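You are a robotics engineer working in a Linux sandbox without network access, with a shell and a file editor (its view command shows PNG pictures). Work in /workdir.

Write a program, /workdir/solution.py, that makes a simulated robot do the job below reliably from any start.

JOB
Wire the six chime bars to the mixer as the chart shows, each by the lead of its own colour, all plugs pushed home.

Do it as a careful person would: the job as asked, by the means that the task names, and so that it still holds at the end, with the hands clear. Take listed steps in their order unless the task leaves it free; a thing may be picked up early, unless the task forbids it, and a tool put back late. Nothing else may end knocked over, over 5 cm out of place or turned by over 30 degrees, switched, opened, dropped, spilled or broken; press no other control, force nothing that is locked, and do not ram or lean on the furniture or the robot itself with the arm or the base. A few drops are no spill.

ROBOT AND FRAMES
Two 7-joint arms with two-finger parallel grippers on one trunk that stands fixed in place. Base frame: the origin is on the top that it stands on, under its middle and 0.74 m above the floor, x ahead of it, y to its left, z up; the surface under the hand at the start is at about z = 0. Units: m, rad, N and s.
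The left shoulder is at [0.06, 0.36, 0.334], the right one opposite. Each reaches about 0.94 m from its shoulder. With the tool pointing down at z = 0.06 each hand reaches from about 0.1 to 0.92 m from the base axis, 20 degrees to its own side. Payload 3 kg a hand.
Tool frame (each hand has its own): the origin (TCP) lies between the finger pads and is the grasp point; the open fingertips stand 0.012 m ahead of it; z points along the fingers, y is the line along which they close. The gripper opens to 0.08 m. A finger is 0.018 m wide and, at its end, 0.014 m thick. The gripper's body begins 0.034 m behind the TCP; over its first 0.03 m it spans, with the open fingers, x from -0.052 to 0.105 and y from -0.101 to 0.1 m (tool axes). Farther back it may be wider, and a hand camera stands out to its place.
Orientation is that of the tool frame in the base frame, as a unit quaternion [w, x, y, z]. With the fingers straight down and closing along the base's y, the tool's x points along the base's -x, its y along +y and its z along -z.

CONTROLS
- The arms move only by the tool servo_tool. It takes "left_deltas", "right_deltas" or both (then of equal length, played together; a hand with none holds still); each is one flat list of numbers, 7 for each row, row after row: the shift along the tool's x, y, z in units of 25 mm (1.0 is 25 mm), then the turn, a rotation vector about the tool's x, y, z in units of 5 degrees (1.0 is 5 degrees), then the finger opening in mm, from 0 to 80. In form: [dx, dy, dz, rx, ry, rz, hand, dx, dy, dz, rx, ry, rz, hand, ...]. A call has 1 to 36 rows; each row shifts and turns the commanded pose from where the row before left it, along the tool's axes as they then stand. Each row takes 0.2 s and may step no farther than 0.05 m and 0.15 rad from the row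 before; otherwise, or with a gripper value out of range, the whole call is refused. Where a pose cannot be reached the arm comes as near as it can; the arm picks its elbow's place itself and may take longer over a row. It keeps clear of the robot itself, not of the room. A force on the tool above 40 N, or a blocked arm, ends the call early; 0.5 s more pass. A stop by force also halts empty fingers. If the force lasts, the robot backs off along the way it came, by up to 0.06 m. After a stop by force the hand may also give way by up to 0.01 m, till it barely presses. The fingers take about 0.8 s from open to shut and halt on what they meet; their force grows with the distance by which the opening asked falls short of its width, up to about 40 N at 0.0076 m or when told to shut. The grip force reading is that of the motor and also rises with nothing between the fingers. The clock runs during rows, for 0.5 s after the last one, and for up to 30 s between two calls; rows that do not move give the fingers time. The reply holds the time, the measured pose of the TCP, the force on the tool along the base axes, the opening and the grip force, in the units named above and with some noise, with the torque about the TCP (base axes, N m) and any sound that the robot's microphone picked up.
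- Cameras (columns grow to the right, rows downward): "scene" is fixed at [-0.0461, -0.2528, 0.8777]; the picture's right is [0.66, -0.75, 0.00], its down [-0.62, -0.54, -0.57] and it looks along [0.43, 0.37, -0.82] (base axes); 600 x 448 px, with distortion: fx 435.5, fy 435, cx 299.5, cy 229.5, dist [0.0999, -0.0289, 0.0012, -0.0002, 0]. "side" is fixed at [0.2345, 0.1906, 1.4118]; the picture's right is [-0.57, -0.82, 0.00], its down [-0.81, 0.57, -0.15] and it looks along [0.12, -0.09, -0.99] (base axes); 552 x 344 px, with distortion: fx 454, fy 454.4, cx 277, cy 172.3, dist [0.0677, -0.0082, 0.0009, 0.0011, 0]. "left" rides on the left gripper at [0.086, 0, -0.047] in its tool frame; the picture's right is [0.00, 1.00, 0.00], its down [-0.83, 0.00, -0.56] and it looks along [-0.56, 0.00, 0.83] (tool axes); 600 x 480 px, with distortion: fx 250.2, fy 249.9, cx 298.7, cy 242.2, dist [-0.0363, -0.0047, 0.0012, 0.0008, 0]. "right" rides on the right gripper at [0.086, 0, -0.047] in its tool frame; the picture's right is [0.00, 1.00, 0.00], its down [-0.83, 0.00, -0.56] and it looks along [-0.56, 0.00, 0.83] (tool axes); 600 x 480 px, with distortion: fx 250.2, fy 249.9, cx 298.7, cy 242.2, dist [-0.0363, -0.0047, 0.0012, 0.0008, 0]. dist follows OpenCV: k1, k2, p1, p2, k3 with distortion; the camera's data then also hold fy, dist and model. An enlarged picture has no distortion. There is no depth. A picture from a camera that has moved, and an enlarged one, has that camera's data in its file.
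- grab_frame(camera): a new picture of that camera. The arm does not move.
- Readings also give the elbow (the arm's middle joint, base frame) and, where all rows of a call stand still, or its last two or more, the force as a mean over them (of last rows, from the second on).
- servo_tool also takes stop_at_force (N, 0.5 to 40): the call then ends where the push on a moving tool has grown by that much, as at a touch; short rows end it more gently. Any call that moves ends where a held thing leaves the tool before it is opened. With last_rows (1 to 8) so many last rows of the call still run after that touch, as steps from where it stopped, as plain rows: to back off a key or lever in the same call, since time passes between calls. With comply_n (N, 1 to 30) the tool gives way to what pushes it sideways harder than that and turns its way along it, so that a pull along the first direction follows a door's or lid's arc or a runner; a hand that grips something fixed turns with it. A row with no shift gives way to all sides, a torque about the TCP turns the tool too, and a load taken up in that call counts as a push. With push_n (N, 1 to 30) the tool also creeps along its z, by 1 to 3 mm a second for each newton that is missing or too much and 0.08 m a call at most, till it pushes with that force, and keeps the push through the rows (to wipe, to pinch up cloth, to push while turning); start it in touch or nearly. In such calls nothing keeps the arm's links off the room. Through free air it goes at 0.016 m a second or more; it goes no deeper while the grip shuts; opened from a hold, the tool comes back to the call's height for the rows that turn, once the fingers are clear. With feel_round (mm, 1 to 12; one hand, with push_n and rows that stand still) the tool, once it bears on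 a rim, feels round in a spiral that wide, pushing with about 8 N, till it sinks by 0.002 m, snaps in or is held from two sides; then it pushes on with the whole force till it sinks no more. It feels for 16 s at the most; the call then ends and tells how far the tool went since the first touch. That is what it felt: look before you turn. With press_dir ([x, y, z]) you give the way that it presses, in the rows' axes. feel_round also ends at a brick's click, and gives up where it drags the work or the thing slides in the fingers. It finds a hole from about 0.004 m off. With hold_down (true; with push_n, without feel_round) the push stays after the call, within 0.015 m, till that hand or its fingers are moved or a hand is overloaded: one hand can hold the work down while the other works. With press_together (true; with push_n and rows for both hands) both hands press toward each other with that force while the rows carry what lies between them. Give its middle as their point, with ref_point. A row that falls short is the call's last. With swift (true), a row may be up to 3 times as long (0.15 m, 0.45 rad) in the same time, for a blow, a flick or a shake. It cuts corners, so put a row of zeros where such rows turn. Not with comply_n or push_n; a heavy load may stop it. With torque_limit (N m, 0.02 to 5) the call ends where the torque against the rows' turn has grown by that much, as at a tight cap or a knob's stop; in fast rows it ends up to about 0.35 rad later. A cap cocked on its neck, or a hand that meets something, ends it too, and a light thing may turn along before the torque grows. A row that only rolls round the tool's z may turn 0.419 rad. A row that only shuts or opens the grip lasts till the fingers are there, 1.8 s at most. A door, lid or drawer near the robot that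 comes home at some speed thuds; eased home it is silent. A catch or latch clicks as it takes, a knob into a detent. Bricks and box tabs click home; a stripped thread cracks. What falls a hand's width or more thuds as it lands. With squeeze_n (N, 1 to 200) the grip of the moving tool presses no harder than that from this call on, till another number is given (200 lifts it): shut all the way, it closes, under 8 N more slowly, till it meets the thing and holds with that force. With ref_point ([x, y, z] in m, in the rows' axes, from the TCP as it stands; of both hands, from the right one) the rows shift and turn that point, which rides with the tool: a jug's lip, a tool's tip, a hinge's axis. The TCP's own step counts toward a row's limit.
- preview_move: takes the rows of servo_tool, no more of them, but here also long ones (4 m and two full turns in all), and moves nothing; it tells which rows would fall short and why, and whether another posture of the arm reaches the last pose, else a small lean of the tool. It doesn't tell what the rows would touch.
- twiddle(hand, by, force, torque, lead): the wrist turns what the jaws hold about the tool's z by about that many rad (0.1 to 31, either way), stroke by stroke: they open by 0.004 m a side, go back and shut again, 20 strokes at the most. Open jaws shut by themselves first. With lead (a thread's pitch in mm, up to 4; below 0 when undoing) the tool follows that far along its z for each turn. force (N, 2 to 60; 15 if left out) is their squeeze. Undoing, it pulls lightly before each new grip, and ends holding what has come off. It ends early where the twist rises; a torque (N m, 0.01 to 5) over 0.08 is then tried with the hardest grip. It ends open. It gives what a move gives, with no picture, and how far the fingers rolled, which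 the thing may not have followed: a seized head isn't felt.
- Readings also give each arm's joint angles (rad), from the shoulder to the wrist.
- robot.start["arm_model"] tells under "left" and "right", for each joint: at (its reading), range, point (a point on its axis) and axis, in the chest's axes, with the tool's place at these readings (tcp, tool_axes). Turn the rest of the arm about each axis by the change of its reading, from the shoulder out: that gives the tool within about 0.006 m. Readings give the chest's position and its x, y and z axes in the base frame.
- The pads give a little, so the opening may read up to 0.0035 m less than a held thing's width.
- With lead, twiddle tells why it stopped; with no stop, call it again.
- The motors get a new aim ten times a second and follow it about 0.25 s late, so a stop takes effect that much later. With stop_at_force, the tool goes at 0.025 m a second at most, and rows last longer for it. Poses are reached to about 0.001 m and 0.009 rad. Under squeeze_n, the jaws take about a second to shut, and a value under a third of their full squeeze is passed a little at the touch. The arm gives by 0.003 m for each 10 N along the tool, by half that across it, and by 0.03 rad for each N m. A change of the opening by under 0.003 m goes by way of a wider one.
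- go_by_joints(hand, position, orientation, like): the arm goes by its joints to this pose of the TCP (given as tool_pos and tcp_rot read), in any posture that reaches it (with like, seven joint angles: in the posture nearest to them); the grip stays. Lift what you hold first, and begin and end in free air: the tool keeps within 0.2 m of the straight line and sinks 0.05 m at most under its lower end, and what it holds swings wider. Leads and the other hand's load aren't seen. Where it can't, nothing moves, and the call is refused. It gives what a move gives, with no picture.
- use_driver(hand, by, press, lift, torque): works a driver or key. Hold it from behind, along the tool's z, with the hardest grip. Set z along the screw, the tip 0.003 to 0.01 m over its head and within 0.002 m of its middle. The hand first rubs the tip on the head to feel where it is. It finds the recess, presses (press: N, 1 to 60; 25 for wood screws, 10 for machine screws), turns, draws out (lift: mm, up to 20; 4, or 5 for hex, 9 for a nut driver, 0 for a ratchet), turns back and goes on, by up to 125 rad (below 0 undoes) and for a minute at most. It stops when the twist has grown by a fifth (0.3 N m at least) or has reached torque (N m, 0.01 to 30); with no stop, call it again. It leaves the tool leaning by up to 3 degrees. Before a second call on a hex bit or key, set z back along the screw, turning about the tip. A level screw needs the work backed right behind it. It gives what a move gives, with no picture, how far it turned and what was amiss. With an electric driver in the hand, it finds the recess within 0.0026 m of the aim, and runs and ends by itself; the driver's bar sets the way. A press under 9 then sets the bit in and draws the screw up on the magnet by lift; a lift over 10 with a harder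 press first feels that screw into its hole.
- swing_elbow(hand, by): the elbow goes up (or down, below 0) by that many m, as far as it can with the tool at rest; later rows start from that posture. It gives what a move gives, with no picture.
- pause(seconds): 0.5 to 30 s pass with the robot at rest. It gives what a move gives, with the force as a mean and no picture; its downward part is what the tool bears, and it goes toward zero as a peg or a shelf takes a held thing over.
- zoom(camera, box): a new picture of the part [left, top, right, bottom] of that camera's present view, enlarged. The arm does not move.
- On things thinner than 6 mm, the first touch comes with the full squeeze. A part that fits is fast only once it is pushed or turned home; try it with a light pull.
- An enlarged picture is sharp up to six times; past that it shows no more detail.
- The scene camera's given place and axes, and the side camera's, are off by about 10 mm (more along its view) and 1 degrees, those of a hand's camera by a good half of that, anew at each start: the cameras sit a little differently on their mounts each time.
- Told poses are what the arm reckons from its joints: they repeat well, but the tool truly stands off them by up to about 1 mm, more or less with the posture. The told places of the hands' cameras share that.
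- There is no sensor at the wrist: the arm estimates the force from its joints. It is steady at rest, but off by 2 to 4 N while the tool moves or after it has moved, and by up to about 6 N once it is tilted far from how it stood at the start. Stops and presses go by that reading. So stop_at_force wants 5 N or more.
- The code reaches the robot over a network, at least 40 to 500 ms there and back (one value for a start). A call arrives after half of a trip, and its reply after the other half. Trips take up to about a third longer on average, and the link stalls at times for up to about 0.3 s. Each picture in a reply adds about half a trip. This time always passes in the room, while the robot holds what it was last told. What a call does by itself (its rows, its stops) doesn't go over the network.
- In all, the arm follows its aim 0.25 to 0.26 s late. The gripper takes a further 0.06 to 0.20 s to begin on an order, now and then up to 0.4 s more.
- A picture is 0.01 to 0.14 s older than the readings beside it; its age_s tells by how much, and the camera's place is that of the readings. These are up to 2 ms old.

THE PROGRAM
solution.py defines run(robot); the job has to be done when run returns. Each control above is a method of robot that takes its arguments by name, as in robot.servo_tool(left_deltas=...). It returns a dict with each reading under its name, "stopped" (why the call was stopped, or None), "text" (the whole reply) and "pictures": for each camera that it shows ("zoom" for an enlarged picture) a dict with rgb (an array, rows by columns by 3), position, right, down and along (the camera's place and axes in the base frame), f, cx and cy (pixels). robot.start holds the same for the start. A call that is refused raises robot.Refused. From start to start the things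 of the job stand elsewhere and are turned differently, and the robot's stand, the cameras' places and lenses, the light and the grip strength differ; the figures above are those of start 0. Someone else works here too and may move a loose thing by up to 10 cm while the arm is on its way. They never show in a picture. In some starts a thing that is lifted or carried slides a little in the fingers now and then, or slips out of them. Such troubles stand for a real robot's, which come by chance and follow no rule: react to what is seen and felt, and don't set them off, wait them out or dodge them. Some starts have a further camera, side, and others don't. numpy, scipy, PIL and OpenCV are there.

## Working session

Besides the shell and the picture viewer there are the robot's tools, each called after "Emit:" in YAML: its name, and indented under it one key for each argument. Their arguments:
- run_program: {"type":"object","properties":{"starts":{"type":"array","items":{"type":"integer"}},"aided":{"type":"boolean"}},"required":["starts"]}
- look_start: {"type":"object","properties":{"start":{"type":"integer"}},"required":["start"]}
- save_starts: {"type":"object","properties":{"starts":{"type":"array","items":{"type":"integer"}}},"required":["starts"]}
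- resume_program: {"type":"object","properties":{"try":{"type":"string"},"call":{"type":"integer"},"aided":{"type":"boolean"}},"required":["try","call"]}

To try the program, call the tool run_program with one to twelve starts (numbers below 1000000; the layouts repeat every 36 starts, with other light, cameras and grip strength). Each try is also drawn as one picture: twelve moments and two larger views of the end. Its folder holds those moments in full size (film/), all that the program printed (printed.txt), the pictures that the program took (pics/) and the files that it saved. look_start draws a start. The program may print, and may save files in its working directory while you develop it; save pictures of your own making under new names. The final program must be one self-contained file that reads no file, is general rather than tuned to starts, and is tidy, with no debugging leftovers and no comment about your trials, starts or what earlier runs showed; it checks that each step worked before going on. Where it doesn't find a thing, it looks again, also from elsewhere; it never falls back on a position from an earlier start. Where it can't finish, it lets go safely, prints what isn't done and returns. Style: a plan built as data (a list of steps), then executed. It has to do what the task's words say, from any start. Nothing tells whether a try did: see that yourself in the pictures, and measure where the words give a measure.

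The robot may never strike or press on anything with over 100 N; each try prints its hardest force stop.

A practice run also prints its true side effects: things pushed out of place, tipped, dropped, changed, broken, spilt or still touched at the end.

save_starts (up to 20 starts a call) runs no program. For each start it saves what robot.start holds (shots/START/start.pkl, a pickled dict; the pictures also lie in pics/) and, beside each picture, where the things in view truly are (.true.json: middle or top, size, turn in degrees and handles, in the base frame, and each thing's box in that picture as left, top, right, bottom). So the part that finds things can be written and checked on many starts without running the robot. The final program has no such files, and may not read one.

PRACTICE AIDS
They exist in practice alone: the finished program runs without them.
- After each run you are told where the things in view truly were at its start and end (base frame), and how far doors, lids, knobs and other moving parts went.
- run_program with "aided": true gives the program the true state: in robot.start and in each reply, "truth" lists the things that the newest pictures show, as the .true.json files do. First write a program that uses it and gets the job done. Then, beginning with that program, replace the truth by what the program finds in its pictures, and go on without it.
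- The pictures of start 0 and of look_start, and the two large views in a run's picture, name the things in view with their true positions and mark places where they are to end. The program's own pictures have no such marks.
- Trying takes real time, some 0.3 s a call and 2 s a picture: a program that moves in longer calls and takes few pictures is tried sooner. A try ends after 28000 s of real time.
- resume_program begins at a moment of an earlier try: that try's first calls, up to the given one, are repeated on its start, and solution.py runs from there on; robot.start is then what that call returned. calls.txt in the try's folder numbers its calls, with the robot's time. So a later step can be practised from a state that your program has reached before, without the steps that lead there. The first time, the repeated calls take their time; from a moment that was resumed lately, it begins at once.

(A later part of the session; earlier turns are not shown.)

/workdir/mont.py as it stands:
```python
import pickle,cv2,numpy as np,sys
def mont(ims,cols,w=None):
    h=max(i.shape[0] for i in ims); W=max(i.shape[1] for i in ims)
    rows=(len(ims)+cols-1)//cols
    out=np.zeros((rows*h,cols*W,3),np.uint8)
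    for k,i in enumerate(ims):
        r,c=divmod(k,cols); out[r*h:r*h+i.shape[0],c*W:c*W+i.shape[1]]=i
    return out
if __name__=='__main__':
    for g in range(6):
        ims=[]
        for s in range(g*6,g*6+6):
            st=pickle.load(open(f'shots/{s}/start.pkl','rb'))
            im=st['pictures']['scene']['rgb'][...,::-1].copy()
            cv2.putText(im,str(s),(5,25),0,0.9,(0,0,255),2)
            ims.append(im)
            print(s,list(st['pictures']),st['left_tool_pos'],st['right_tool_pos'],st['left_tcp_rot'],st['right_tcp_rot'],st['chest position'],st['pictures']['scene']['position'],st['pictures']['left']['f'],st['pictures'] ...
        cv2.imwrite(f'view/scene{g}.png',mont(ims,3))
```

View /workdir/view/scene0.png

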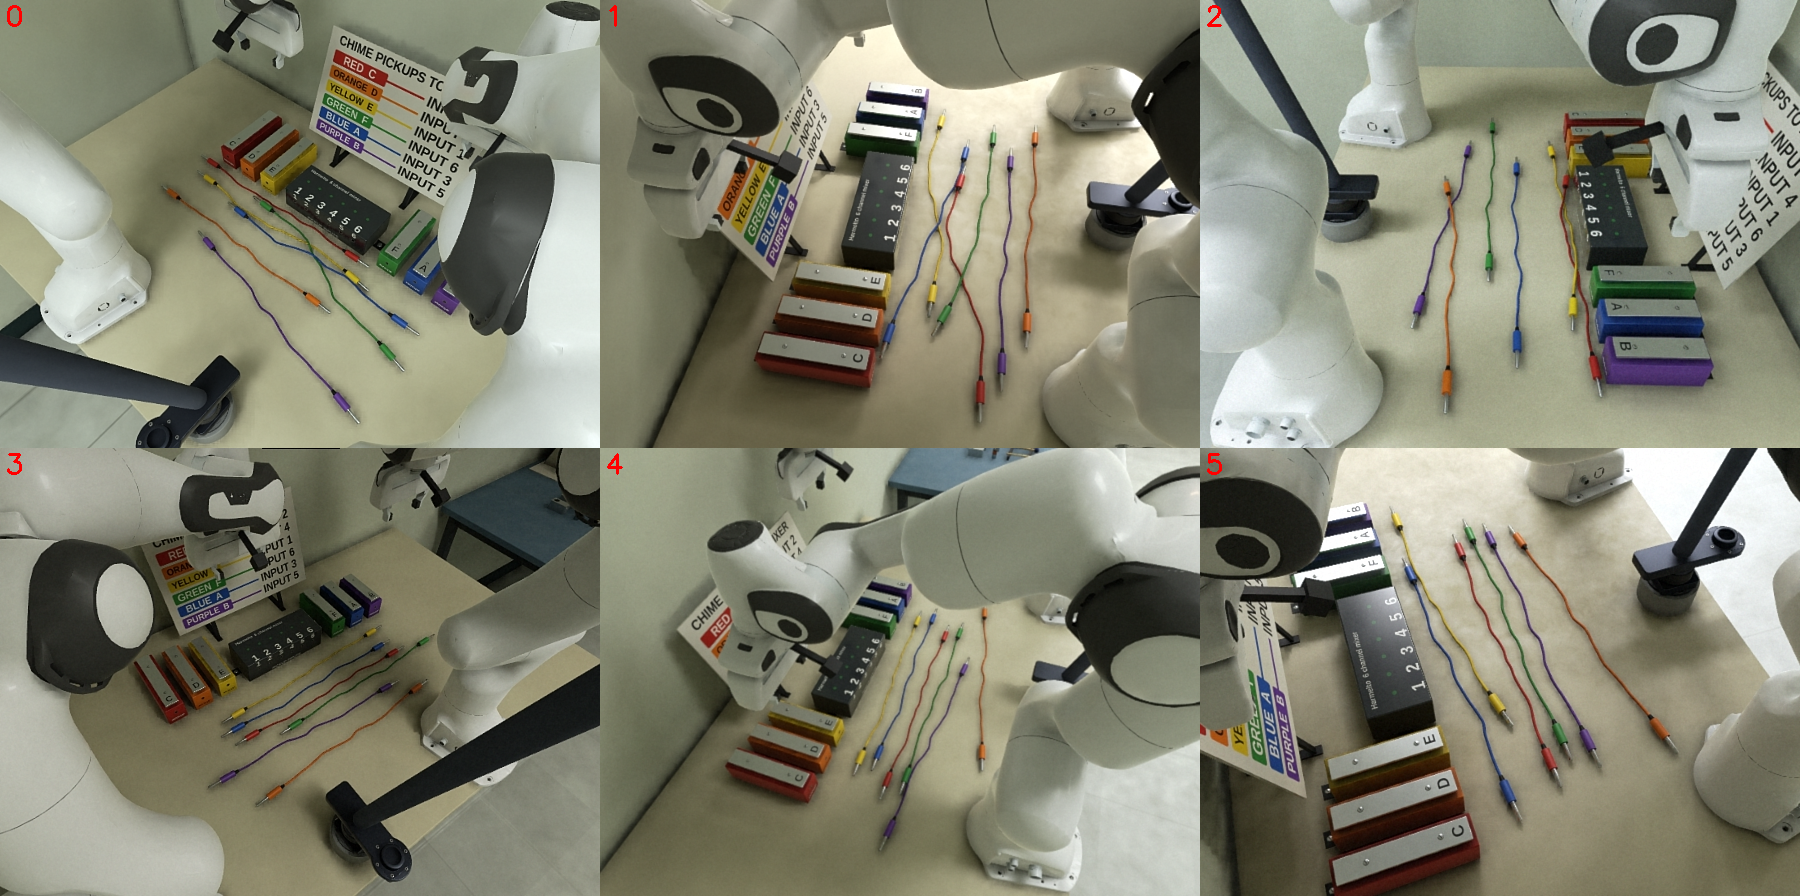

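View /workdir/view/scene1.png

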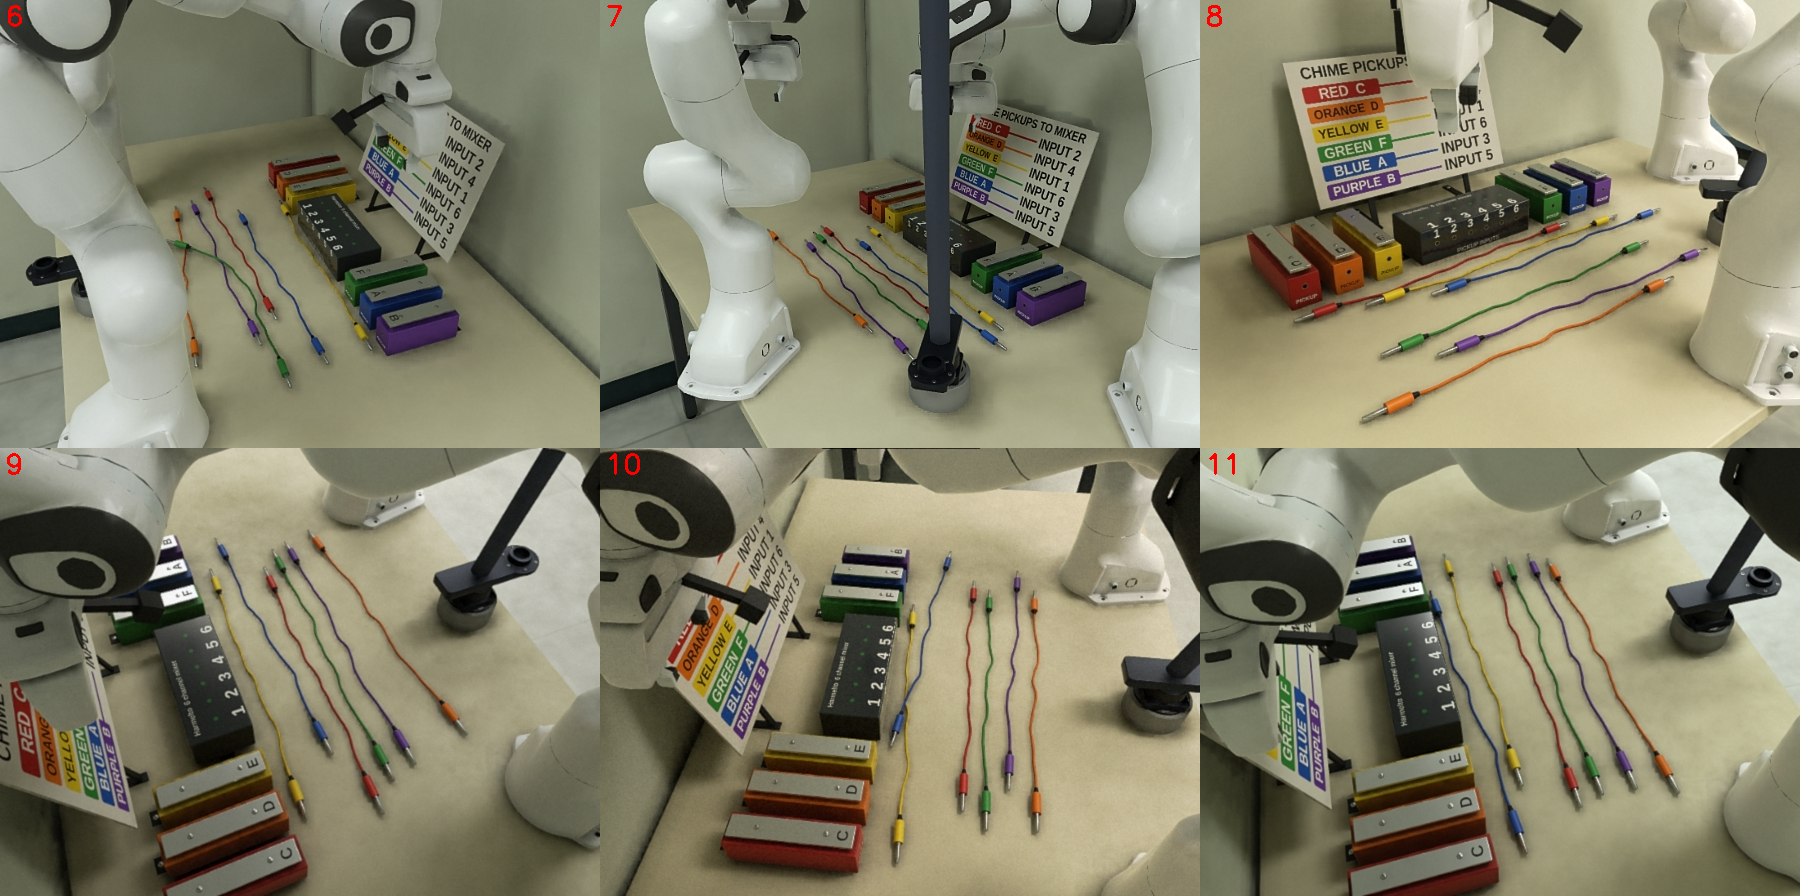

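View /workdir/view/scene2.png

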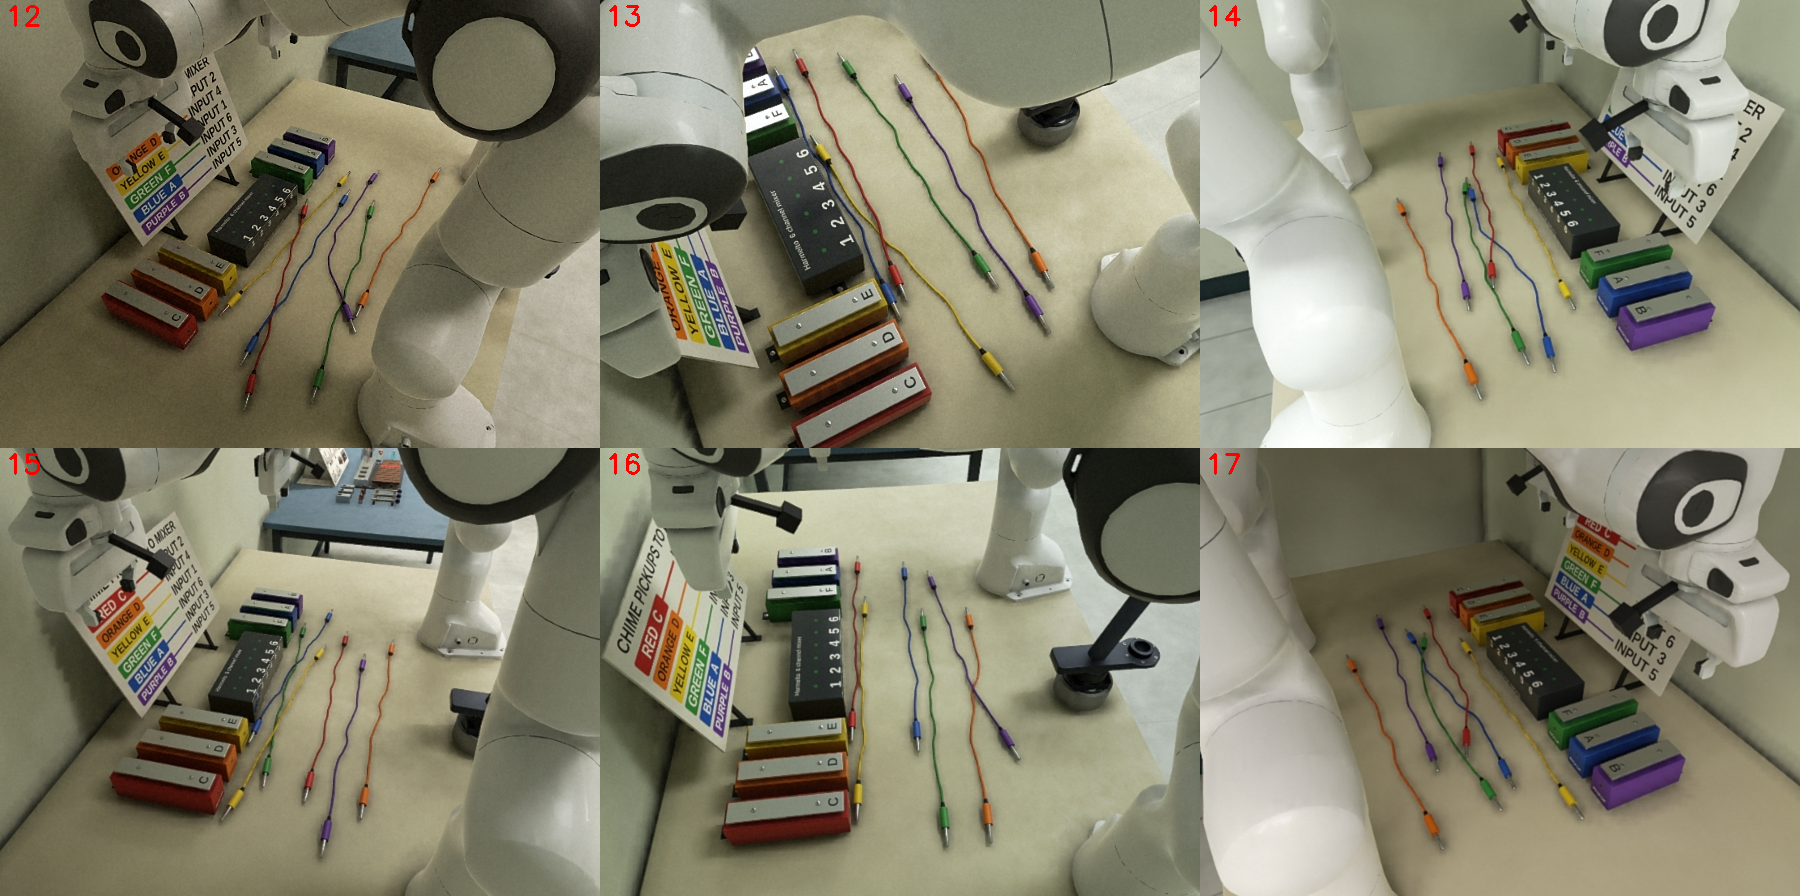

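View /workdir/view/scene3.png

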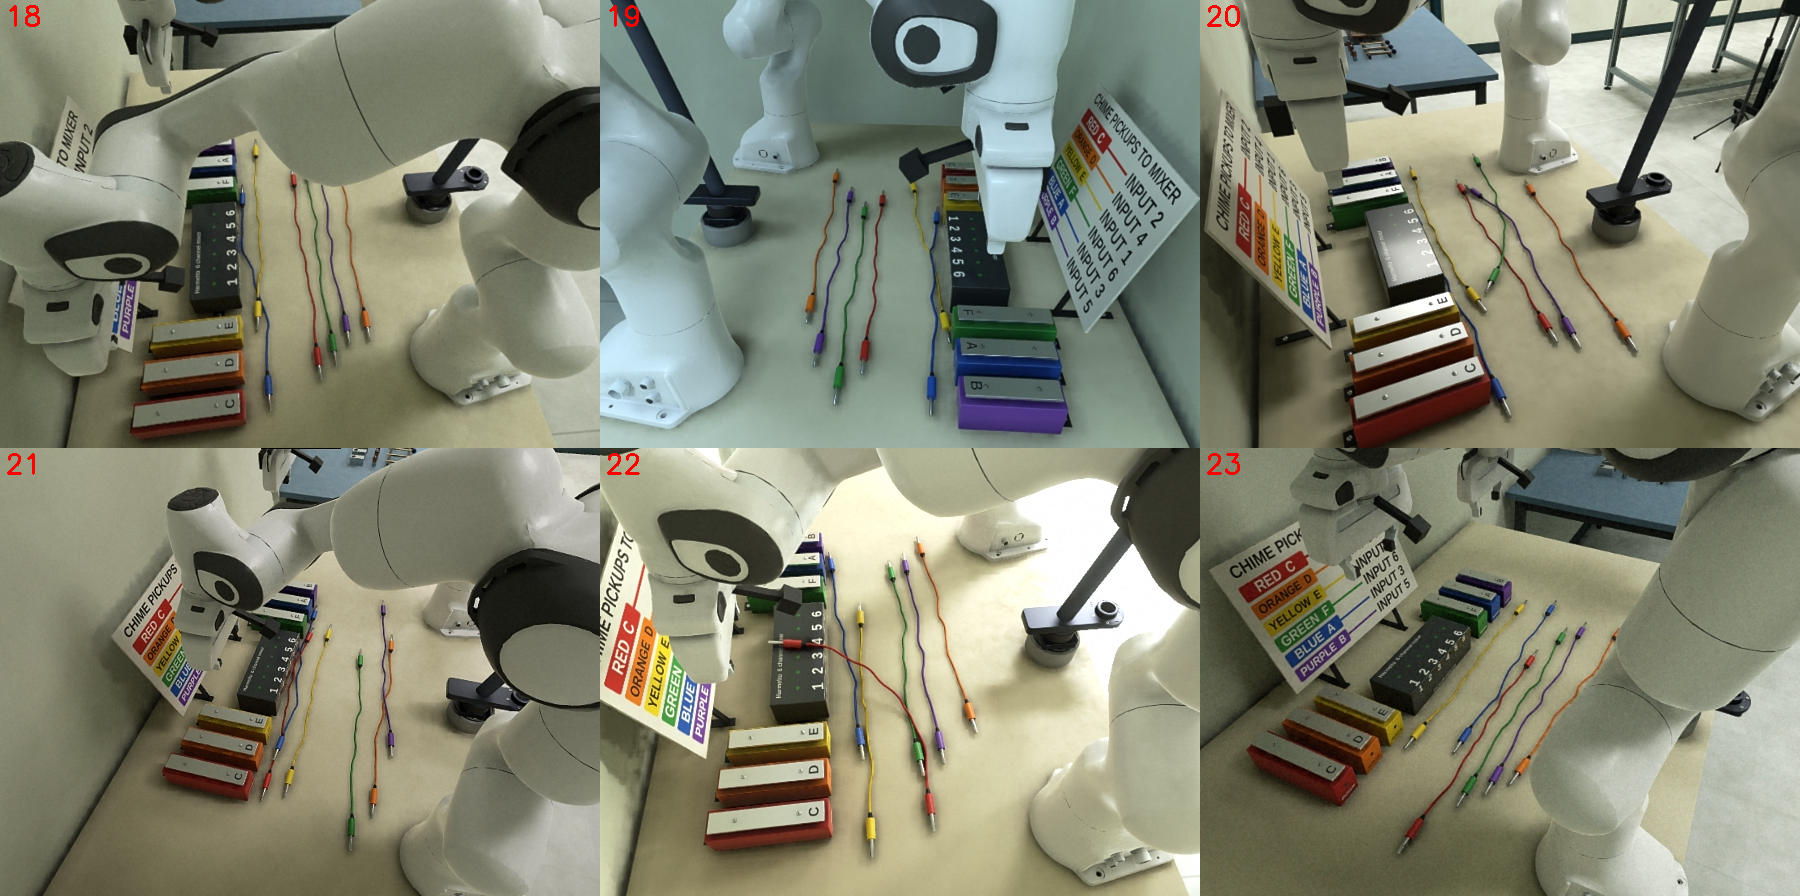

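View /workdir/view/scene4.png

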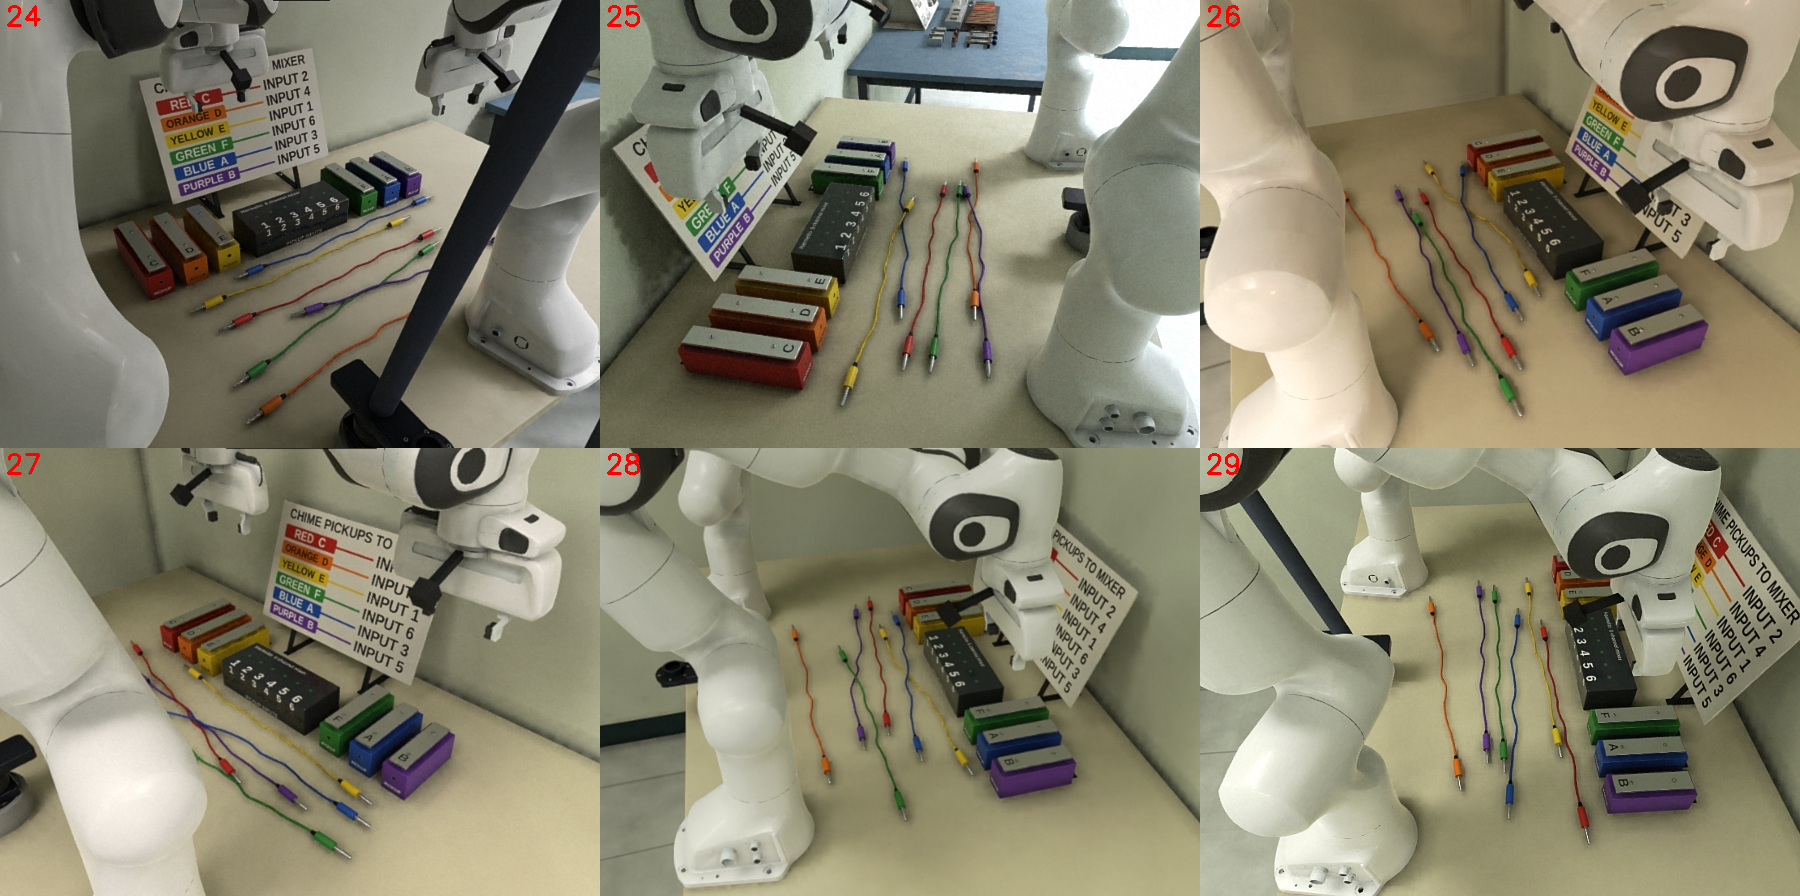

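View /workdir/view/scene5.png

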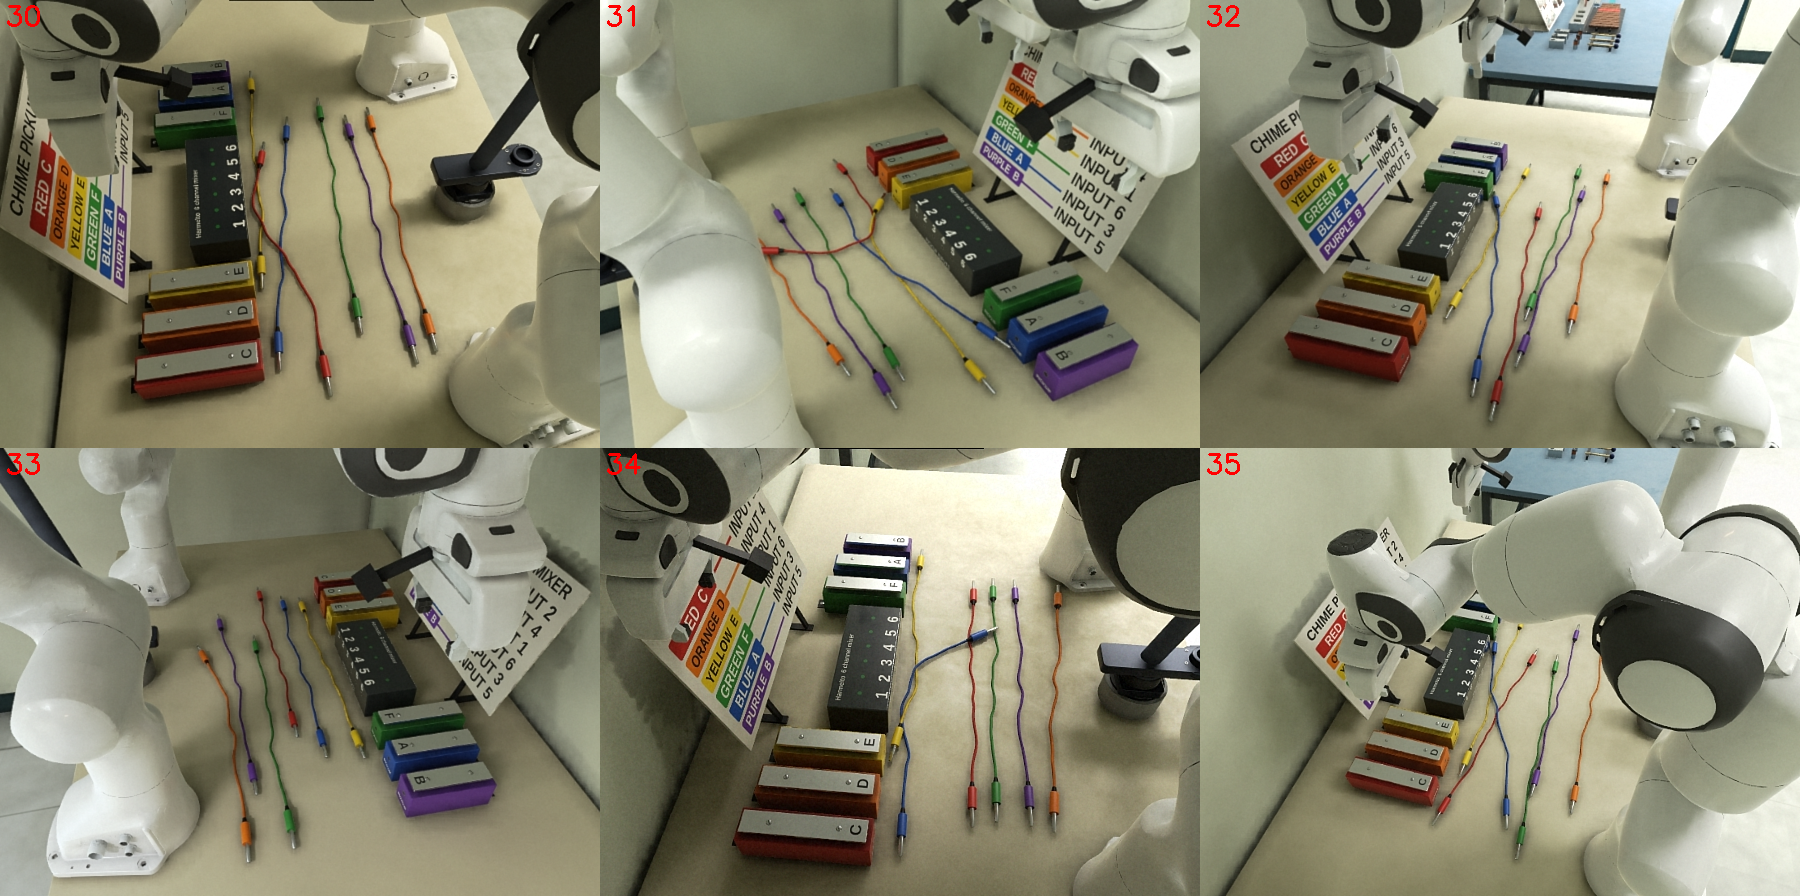

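```bash
cd /workdir; python3 - <<'E'
import json,glob,collections
names=collections.Counter()
for s in range(36):
    seen={}
    for f in glob.glob(f'shots/{s}/pics/*.true.json'):
        for t in json.load(open(f))['things']:
            seen[(t['name'],tuple(t.get('centre',t.get('top',[]))))]=t
    for k in seen: names[k[0]]+=1
    if s in (0,8,22,24):
        print('---',s)
        for k,t in sorted(seen.items()): print({a:b for a,b in t.items() if a!='box'})
print(names)
E
```

```text
--- 0
{'name': 'blue jack plug', 'centre': [0.365, 0.292, 0.007], 'size': [0.014, 0.014, 0.074], 'yaw': -2.0, 'tilt': 90, 'foot_top_z': [-0.001, 0.015]}
{'name': 'blue jack plug', 'centre': [0.377, -0.181, 0.007], 'size': [0.014, 0.014, 0.074], 'yaw': -180.0, 'tilt': 90, 'foot_top_z': [-0.001, 0.015]}
{'name': 'blue pickup lead', 'centre': [0.375, 0.056, 0.004], 'corners': [[0.377, -0.146, 0.007], [0.377, -0.146, 0.007], [0.363, 0.257, 0.007], [0.363, 0.257, 0.007]], 'top_z': 0.008}
{'name': 'green jack plug', 'centre': [0.304, -0.198, 0.007], 'size': [0.014, 0.014, 0.074], 'yaw': 167.0, 'tilt': 90, 'foot_top_z': [-0.001, 0.015]}
{'name': 'green jack plug', 'centre': [0.42, 0.257, 0.007], 'size': [0.014, 0.014, 0.074], 'yaw': -2.0, 'tilt': 90, 'foot_top_z': [-0.001, 0.015]}
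{'name': 'green pickup lead', 'centre': [0.369, 0.029, 0.004], 'corners': [[0.312, -0.164, 0.007], [0.418, 0.222, 0.007], [0.418, 0.222, 0.007], [0.312, -0.164, 0.007]], 'top_z': 0.007}
{'name': 'orange jack plug', 'centre': [0.295, 0.462, 0.007], 'size': [0.014, 0.014, 0.074], 'yaw': 166.0, 'tilt': 90, 'foot_top_z': [0.0, 0.014]}
{'name': 'orange jack plug', 'centre': [0.297, -0.014, 0.007], 'size': [0.014, 0.014, 0.074], 'yaw': 5.0, 'tilt': 90, 'foot_top_z': [0.0, 0.014]}
{'name': 'orange pickup lead', 'centre': [0.296, 0.224, 0.003], 'corners': [[0.297, 0.021, 0.007], [0.297, 0.021, 0.007], [0.295, 0.427, 0.007], [0.295, 0.427, 0.007]], 'top_z': 0.007}
{'name': 'purple pickup lead', 'centre': [0.212, 0.049, 0.003], 'corners': [[0.177, -0.151, 0.007], [0.247, 0.249, 0.007], [0.247, 0.249, 0.007], [0.177, -0.151, 0.007]], 'top_z': 0.007}
{'name': 'red jack plug', 'centre': [0.434, 0.464, 0.007], 'size': [0.014, 0.014, 0.074], 'yaw': 178.0, 'tilt': 90, 'foot_top_z': [0.0, 0.014]}
{'name': 'red jack plug', 'centre': [0.441, -0.012, 0.007], 'size': [0.014, 0.014, 0.074], 'yaw': 176.0, 'tilt': 90, 'foot_top_z': [0.0, 0.014]}
{'name': 'red pickup lead', 'centre': [0.438, 0.226, 0.003], 'corners': [[0.441, 0.023, 0.007], [0.441, 0.023, 0.007], [0.435, 0.429, 0.007], [0.435, 0.429, 0.007]], 'top_z': 0.007}
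{'name': 'yellow jack plug', 'centre': [0.388, 0.428, 0.007], 'size': [0.014, 0.014, 0.074], 'yaw': -179.0, 'tilt': 90, 'foot_top_z': [-0.002, 0.016]}
{'name': 'yellow jack plug', 'centre': [0.396, -0.046, 0.007], 'size': [0.014, 0.014, 0.074], 'yaw': -6.0, 'tilt': 90, 'foot_top_z': [-0.003, 0.016]}
{'name': 'yellow pickup lead', 'centre': [0.39, 0.191, 0.003], 'corners': [[0.4, -0.011, 0.007], [0.4, -0.011, 0.007], [0.388, 0.393, 0.007], [0.388, 0.393, 0.007]], 'top_z': 0.007}
--- 8
{'name': 'blue jack plug', 'centre': [0.149, -0.082, 0.007], 'size': [0.014, 0.014, 0.074], 'yaw': -33.0, 'tilt': 90, 'foot_top_z': [0.0, 0.014]}
{'name': 'blue jack plug', 'centre': [0.486, 0.254, 0.007], 'size': [0.014, 0.014, 0.074], 'yaw': 127.0, 'tilt': 90, 'foot_top_z': [0.0, 0.014]}
{'name': 'blue pickup lead', 'centre': [0.318, 0.086, 0.003], 'corners': [[0.174, -0.057, 0.007], [0.174, -0.057, 0.007], [0.462, 0.229, 0.007], [0.462, 0.229, 0.007]], 'top_z': 0.007}
{'name': 'green jack plug', 'centre': [0.185, 0.069, 0.007], 'size': [0.014, 0.014, 0.074], 'yaw': -33.0, 'tilt': 90, 'foot_top_z': [0.0, 0.014]}
{'name': 'green jack plug', 'centre': [0.517, 0.41, 0.007], 'size': [0.014, 0.014, 0.074], 'yaw': -39.0, 'tilt': 90, 'foot_top_z': [0.0, 0.014]}
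{'name': 'green pickup lead', 'centre': [0.351, 0.24, 0.003], 'corners': [[0.21, 0.094, 0.007], [0.21, 0.094, 0.007], [0.493, 0.385, 0.007], [0.493, 0.385, 0.007]], 'top_z': 0.007}
{'name': 'orange jack plug', 'centre': [0.157, 0.197, 0.007], 'size': [0.014, 0.014, 0.074], 'yaw': -41.0, 'tilt': 90, 'foot_top_z': [0.0, 0.014]}
{'name': 'orange jack plug', 'centre': [0.501, 0.527, 0.007], 'size': [0.014, 0.014, 0.074], 'yaw': 119.0, 'tilt': 90, 'foot_top_z': [0.0, 0.014]}
{'name': 'orange pickup lead', 'centre': [0.329, 0.362, 0.003], 'corners': [[0.183, 0.222, 0.007], [0.476, 0.503, 0.007], [0.476, 0.503, 0.007], [0.183, 0.222, 0.007]], 'top_z': 0.007}
{'name': 'purple pickup lead', 'centre': [0.264, 0.243, 0.003], 'corners': [[0.113, 0.107, 0.007], [0.415, 0.379, 0.007], [0.415, 0.379, 0.007], [0.113, 0.107, 0.007]], 'top_z': 0.007}
{'name': 'red jack plug', 'centre': [0.332, 0.01, 0.007], 'size': [0.014, 0.014, 0.074], 'yaw': 131.0, 'tilt': 90, 'foot_top_z': [0.0, 0.014]}
{'name': 'red jack plug', 'centre': [0.666, 0.35, 0.007], 'size': [0.014, 0.014, 0.074], 'yaw': 133.0, 'tilt': 90, 'foot_top_z': [0.0, 0.014]}
{'name': 'red pickup lead', 'centre': [0.499, 0.18, 0.003], 'corners': [[0.357, 0.035, 0.007], [0.357, 0.035, 0.007], [0.641, 0.325, 0.007], [0.641, 0.325, 0.007]], 'top_z': 0.007}
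{'name': 'yellow jack plug', 'centre': [0.238, -0.038, 0.007], 'size': [0.014, 0.014, 0.074], 'yaw': 128.0, 'tilt': 90, 'foot_top_z': [0.0, 0.014]}
{'name': 'yellow jack plug', 'centre': [0.577, 0.296, 0.007], 'size': [0.014, 0.014, 0.074], 'yaw': 132.0, 'tilt': 90, 'foot_top_z': [0.0, 0.014]}
{'name': 'yellow pickup lead', 'centre': [0.407, 0.129, 0.003], 'corners': [[0.263, -0.013, 0.007], [0.263, -0.013, 0.007], [0.552, 0.271, 0.007], [0.552, 0.271, 0.007]], 'top_z': 0.007}
--- 22
{'name': 'blue jack plug', 'centre': [0.405, 0.179, 0.007], 'size': [0.014, 0.014, 0.074], 'yaw': 177.0, 'tilt': 90, 'foot_top_z': [0.0, 0.014]}
{'name': 'blue jack plug', 'centre': [0.446, -0.295, 0.007], 'size': [0.014, 0.014, 0.074], 'yaw': 18.0, 'tilt': 90, 'foot_top_z': [0.0, 0.014]}
{'name': 'blue pickup lead', 'centre': [0.425, -0.058, 0.003], 'corners': [[0.443, -0.26, 0.007], [0.443, -0.26, 0.007], [0.408, 0.145, 0.007], [0.408, 0.145, 0.007]], 'top_z': 0.007}
{'name': 'green jack plug', 'centre': [0.301, 0.22, 0.007], 'size': [0.014, 0.014, 0.074], 'yaw': -175.0, 'tilt': 90, 'foot_top_z': [-0.001, 0.015]}
{'name': 'green jack plug', 'centre': [0.308, -0.254, 0.007], 'size': [0.014, 0.014, 0.074], 'yaw': 5.0, 'tilt': 90, 'foot_top_z': [-0.001, 0.015]}
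{'name': 'green pickup lead', 'centre': [0.303, -0.017, 0.003], 'corners': [[0.305, -0.219, 0.007], [0.304, 0.186, 0.007], [0.304, 0.186, 0.007], [0.305, -0.219, 0.007]], 'top_z': 0.007}
{'name': 'orange jack plug', 'centre': [0.192, 0.147, 0.007], 'size': [0.014, 0.014, 0.074], 'yaw': 170.0, 'tilt': 90, 'foot_top_z': [0.0, 0.014]}
{'name': 'orange jack plug', 'centre': [0.23, -0.328, 0.007], 'size': [0.014, 0.014, 0.074], 'yaw': 9.0, 'tilt': 90, 'foot_top_z': [0.0, 0.014]}
{'name': 'orange pickup lead', 'centre': [0.211, -0.091, 0.003], 'corners': [[0.227, -0.293, 0.007], [0.227, -0.293, 0.007], [0.195, 0.112, 0.007], [0.195, 0.112, 0.007]], 'top_z': 0.007}
{'name': 'purple pickup lead', 'centre': [0.266, -0.036, 0.003], 'corners': [[0.271, -0.239, 0.007], [0.271, -0.239, 0.007], [0.26, 0.167, 0.007], [0.26, 0.167, 0.007]], 'top_z': 0.007}
{'name': 'red jack plug', 'centre': [0.294, 0.318, 0.007], 'size': [0.014, 0.014, 0.074], 'yaw': -180.0, 'tilt': 90, 'foot_top_z': [-0.003, 0.016]}
{'name': 'red jack plug', 'centre': [0.529, -0.012, 0.072], 'size': [0.014, 0.014, 0.074], 'yaw': 80.0, 'tilt': 90, 'foot_top_z': [0.062, 0.082]}
{'name': 'red pickup lead', 'centre': [0.354, 0.107, 0.025], 'corners': [[0.474, -0.004, 0.07], [0.495, -0.006, 0.072], [0.294, 0.283, 0.007], [0.294, 0.283, 0.007]], 'top_z': 0.072}
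{'name': 'yellow jack plug', 'centre': [0.387, -0.127, 0.007], 'size': [0.014, 0.014, 0.074], 'yaw': 172.0, 'tilt': 90, 'foot_top_z': [0.0, 0.014]}
{'name': 'yellow jack plug', 'centre': [0.397, 0.349, 0.007], 'size': [0.014, 0.014, 0.074], 'yaw': 176.0, 'tilt': 90, 'foot_top_z': [0.0, 0.014]}
{'name': 'yellow pickup lead', 'centre': [0.392, 0.111, 0.003], 'corners': [[0.388, -0.092, 0.007], [0.388, -0.092, 0.007], [0.396, 0.314, 0.007], [0.396, 0.314, 0.007]], 'top_z': 0.007}
--- 24
{'name': 'blue jack plug', 'centre': [0.424, -0.046, 0.007], 'size': [0.014, 0.014, 0.074], 'yaw': 172.0, 'tilt': 90, 'foot_top_z': [0.0, 0.014]}
{'name': 'blue jack plug', 'centre': [0.429, -0.522, 0.007], 'size': [0.014, 0.014, 0.074], 'yaw': 14.0, 'tilt': 90, 'foot_top_z': [0.0, 0.014]}
{'name': 'blue pickup lead', 'centre': [0.426, -0.284, 0.003], 'corners': [[0.428, -0.487, 0.007], [0.428, -0.487, 0.007], [0.424, -0.081, 0.007], [0.424, -0.081, 0.007]], 'top_z': 0.007}
{'name': 'green jack plug', 'centre': [0.206, 0.075, 0.007], 'size': [0.014, 0.014, 0.074], 'yaw': 172.0, 'tilt': 90, 'foot_top_z': [0.0, 0.014]}
{'name': 'green jack plug', 'centre': [0.283, -0.395, 0.007], 'size': [0.014, 0.014, 0.074], 'yaw': 16.0, 'tilt': 90, 'foot_top_z': [0.0, 0.014]}
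{'name': 'green pickup lead', 'centre': [0.249, -0.16, 0.003], 'corners': [[0.278, -0.361, 0.007], [0.278, -0.361, 0.007], [0.212, 0.04, 0.007], [0.212, 0.04, 0.007]], 'top_z': 0.007}
{'name': 'orange jack plug', 'centre': [0.138, 0.09, 0.007], 'size': [0.014, 0.014, 0.074], 'yaw': 172.0, 'tilt': 90, 'foot_top_z': [0.0, 0.014]}
{'name': 'orange jack plug', 'centre': [0.192, -0.383, 0.007], 'size': [0.014, 0.014, 0.074], 'yaw': 11.0, 'tilt': 90, 'foot_top_z': [0.0, 0.014]}
{'name': 'orange pickup lead', 'centre': [0.165, -0.147, 0.003], 'corners': [[0.188, -0.349, 0.007], [0.188, -0.349, 0.007], [0.142, 0.055, 0.007], [0.142, 0.055, 0.007]], 'top_z': 0.007}
{'name': 'purple pickup lead', 'centre': [0.241, -0.317, 0.004], 'corners': [[0.227, -0.519, 0.007], [0.265, -0.115, 0.008], [0.265, -0.115, 0.008], [0.227, -0.519, 0.007]], 'top_z': 0.008}
{'name': 'red jack plug', 'centre': [0.317, 0.04, 0.007], 'size': [0.014, 0.014, 0.074], 'yaw': 178.0, 'tilt': 90, 'foot_top_z': [0.0, 0.014]}
{'name': 'red jack plug', 'centre': [0.321, -0.436, 0.007], 'size': [0.014, 0.014, 0.074], 'yaw': 175.0, 'tilt': 90, 'foot_top_z': [0.0, 0.014]}
{'name': 'red pickup lead', 'centre': [0.319, -0.198, 0.003], 'corners': [[0.321, -0.401, 0.007], [0.321, -0.401, 0.007], [0.317, 0.005, 0.007], [0.317, 0.005, 0.007]], 'top_z': 0.007}
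{'name': 'yellow jack plug', 'centre': [0.387, 0.064, 0.007], 'size': [0.014, 0.014, 0.074], 'yaw': 178.0, 'tilt': 90, 'foot_top_z': [0.0, 0.014]}
{'name': 'yellow jack plug', 'centre': [0.393, -0.412, 0.007], 'size': [0.014, 0.014, 0.074], 'yaw': 174.0, 'tilt': 90, 'foot_top_z': [0.0, 0.014]}
{'name': 'yellow pickup lead', 'centre': [0.39, -0.174, 0.003], 'corners': [[0.392, -0.377, 0.007], [0.392, -0.377, 0.007], [0.387, 0.029, 0.007], [0.387, 0.029, 0.007]], 'top_z': 0.007}
Counter({'red jack plug': 72, 'orange jack plug': 72, 'yellow jack plug': 72, 'green jack plug': 72, 'blue jack plug': 72, 'red pickup lead': 36, 'orange pickup lead': 36, 'yellow pickup lead': 36, 'green pickup lead': 36, 'blue pickup lead': 36, 'purple pickup lead': 36})
```

Emit:
look_start:
  start: 8

```text
clock: 0.0
left_tool_pos: [0.4114, 0.5146, 0.3725]
left_tcp_rot: [-0.001, 0.001, 1.0, 0.0]
left_wrist_force: [0.0, 0.0, 0.0]
left_torque: [0.0, 0.0, 0.0]
left_grip_width: 0.08
left_finger_force: 0.0
left_joint angles: [-0.386, -0.538, -0.024, 2.494, -0.016, 1.185, -0.403]
left_elbow: [-0.0251, 0.328, 0.6481]
right_tool_pos: [0.5585, 0.0447, 0.3569]
right_tcp_rot: [0.0, 0.0, 1.0, 0.0]
right_wrist_force: [0.0, 0.0, 0.0]
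right_torque: [0.0, 0.0, 0.0]
right_grip_width: 0.08
right_finger_force: 0.0
right_joint angles: [0.618, 0.274, 0.073, 1.642, -0.021, 1.225, 0.696]
right_elbow: [0.1909, -0.2601, 0.616]
chest position: [-0.0, -0.0001, 0.3339]
chest axes: [[1.0, 0.0, 0.0], [0.0, 1.0, 0.0], [0.0, 0.0, 1.0]]
pictures: runs/003_start8/pics/000_scene.png, runs/003_start8/pics/000_right.png, runs/003_start8/pics/000_left.png, runs/003_start8/pics/000_side.png
```

View /workdir/runs/003_start8/pics/000_scene.png

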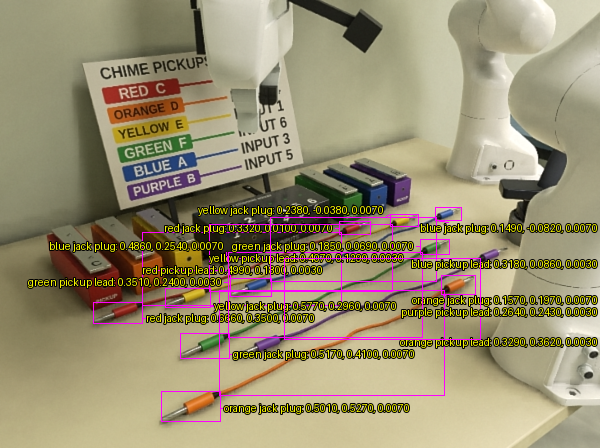

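```bash
cd /workdir; python3 - <<'E'
import pickle,cv2,numpy as np,json,glob
from mont import mont
st=pickle.load(open('shots/8/start.pkl','rb'))
im=st['pictures']['scene']['rgb'][...,::-1]
cv2.imwrite('view/a.png',cv2.resize(im[140:380,30:450],None,fx=4,fy=4,interpolation=cv2.INTER_CUBIC))
# all leads summary
for s in range(36):
    seen={}
    for f in glob.glob(f'shots/{s}/pics/*.true.json'):
        for t in json.load(open(f))['things']:
            seen[(t['name'],tuple(t.get('centre',t.get('top',[]))))]=t
    P=np.array([t['centre'] for t in seen.values() if 'plug' in t['name']])
    L=[t for t in seen.values() if 'lead' in t['name']]
    ang=[]
    for t in L:
        c=np.array(t['corners']); d=np.linalg.norm(c[:,None]-c[None],axis=2); i,j=np.unravel_index(d.argmax(),d.shape); v=c[i]-c[j]
        if v[1]<0:v=-v
        ang.append(np.degrees(np.arctan2(-v[0],v[1])))
    print(s,'x',P[:,0].min(),P[:,0].max(),'y',P[:,1].min(),P[:,1].max(),'z',P[:,2].max(),'ang',np.round(np.median(ang)))
E
```

```text
0 x 0.295 0.441 y -0.198 0.464 z 0.007 ang 1.0
1 x 0.155 0.398 y -0.249 0.381 z 0.007 ang 0.0
2 x 0.188 0.449 y -0.356 0.361 z 0.007 ang 0.0
3 x 0.167 0.409 y -0.518 0.094 z 0.007 ang 1.0
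4 x 0.134 0.411 y -0.252 0.35 z 0.007 ang 1.0
5 x 0.137 0.422 y -0.34 0.278 z 0.007 ang 2.0
6 x 0.141 0.45 y -0.318 0.325 z 0.01 ang 1.0
7 x 0.155 0.564 y -0.075 0.508 z 0.007 ang -45.0
8 x 0.149 0.666 y -0.082 0.527 z 0.007 ang -45.0
9 x 0.138 0.43 y -0.325 0.268 z 0.007 ang 1.0
10 x 0.189 0.437 y -0.375 0.29 z 0.007 ang -1.0
11 x 0.176 0.447 y -0.294 0.282 z 0.007 ang 1.0
12 x 0.182 0.438 y -0.285 0.453 z 0.007 ang 5.0
13 x 0.119 0.396 y -0.314 0.347 z 0.007 ang -1.0
14 x 0.172 0.442 y -0.316 0.354 z 0.007 ang -3.0
15 x 0.193 0.451 y -0.378 0.268 z 0.007 ang -1.0
16 x 0.178 0.45 y -0.434 0.25 z 0.007 ang -4.0
17 x 0.182 0.43 y -0.307 0.351 z 0.007 ang -3.0
18 x 0.194 0.449 y -0.237 0.393 z 0.007 ang 0.0
19 x 0.193 0.452 y -0.392 0.252 z 0.007 ang 0.0
20 x 0.108 0.401 y -0.389 0.291 z 0.007 ang -0.0
21 x 0.195 0.45 y -0.267 0.353 z 0.011 ang 3.0
22 x 0.192 0.529 y -0.328 0.349 z 0.072 ang 3.0
23 x 0.164 0.43 y -0.244 0.436 z 0.007 ang -1.0
24 x 0.138 0.429 y -0.522 0.09 z 0.007 ang 1.0
25 x 0.219 0.429 y -0.245 0.424 z 0.007 ang 2.0
26 x 0.152 0.437 y -0.411 0.251 z 0.007 ang 1.0
27 x 0.159 0.439 y -0.419 0.271 z 0.007 ang -3.0
28 x 0.173 0.435 y -0.365 0.317 z 0.007 ang -5.0
29 x 0.143 0.416 y -0.36 0.281 z 0.007 ang -0.0
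30 x 0.129 0.395 y -0.373 0.298 z 0.007 ang -1.0
31 x 0.146 0.446 y -0.366 0.259 z 0.011 ang 2.0
32 x 0.195 0.442 y -0.233 0.434 z 0.007 ang -3.0
33 x 0.152 0.427 y -0.434 0.264 z 0.007 ang 1.0
34 x 0.101 0.396 y -0.333 0.292 z 0.008 ang -0.0
35 x 0.156 0.45 y -0.246 0.364 z 0.007 ang -2.0
```

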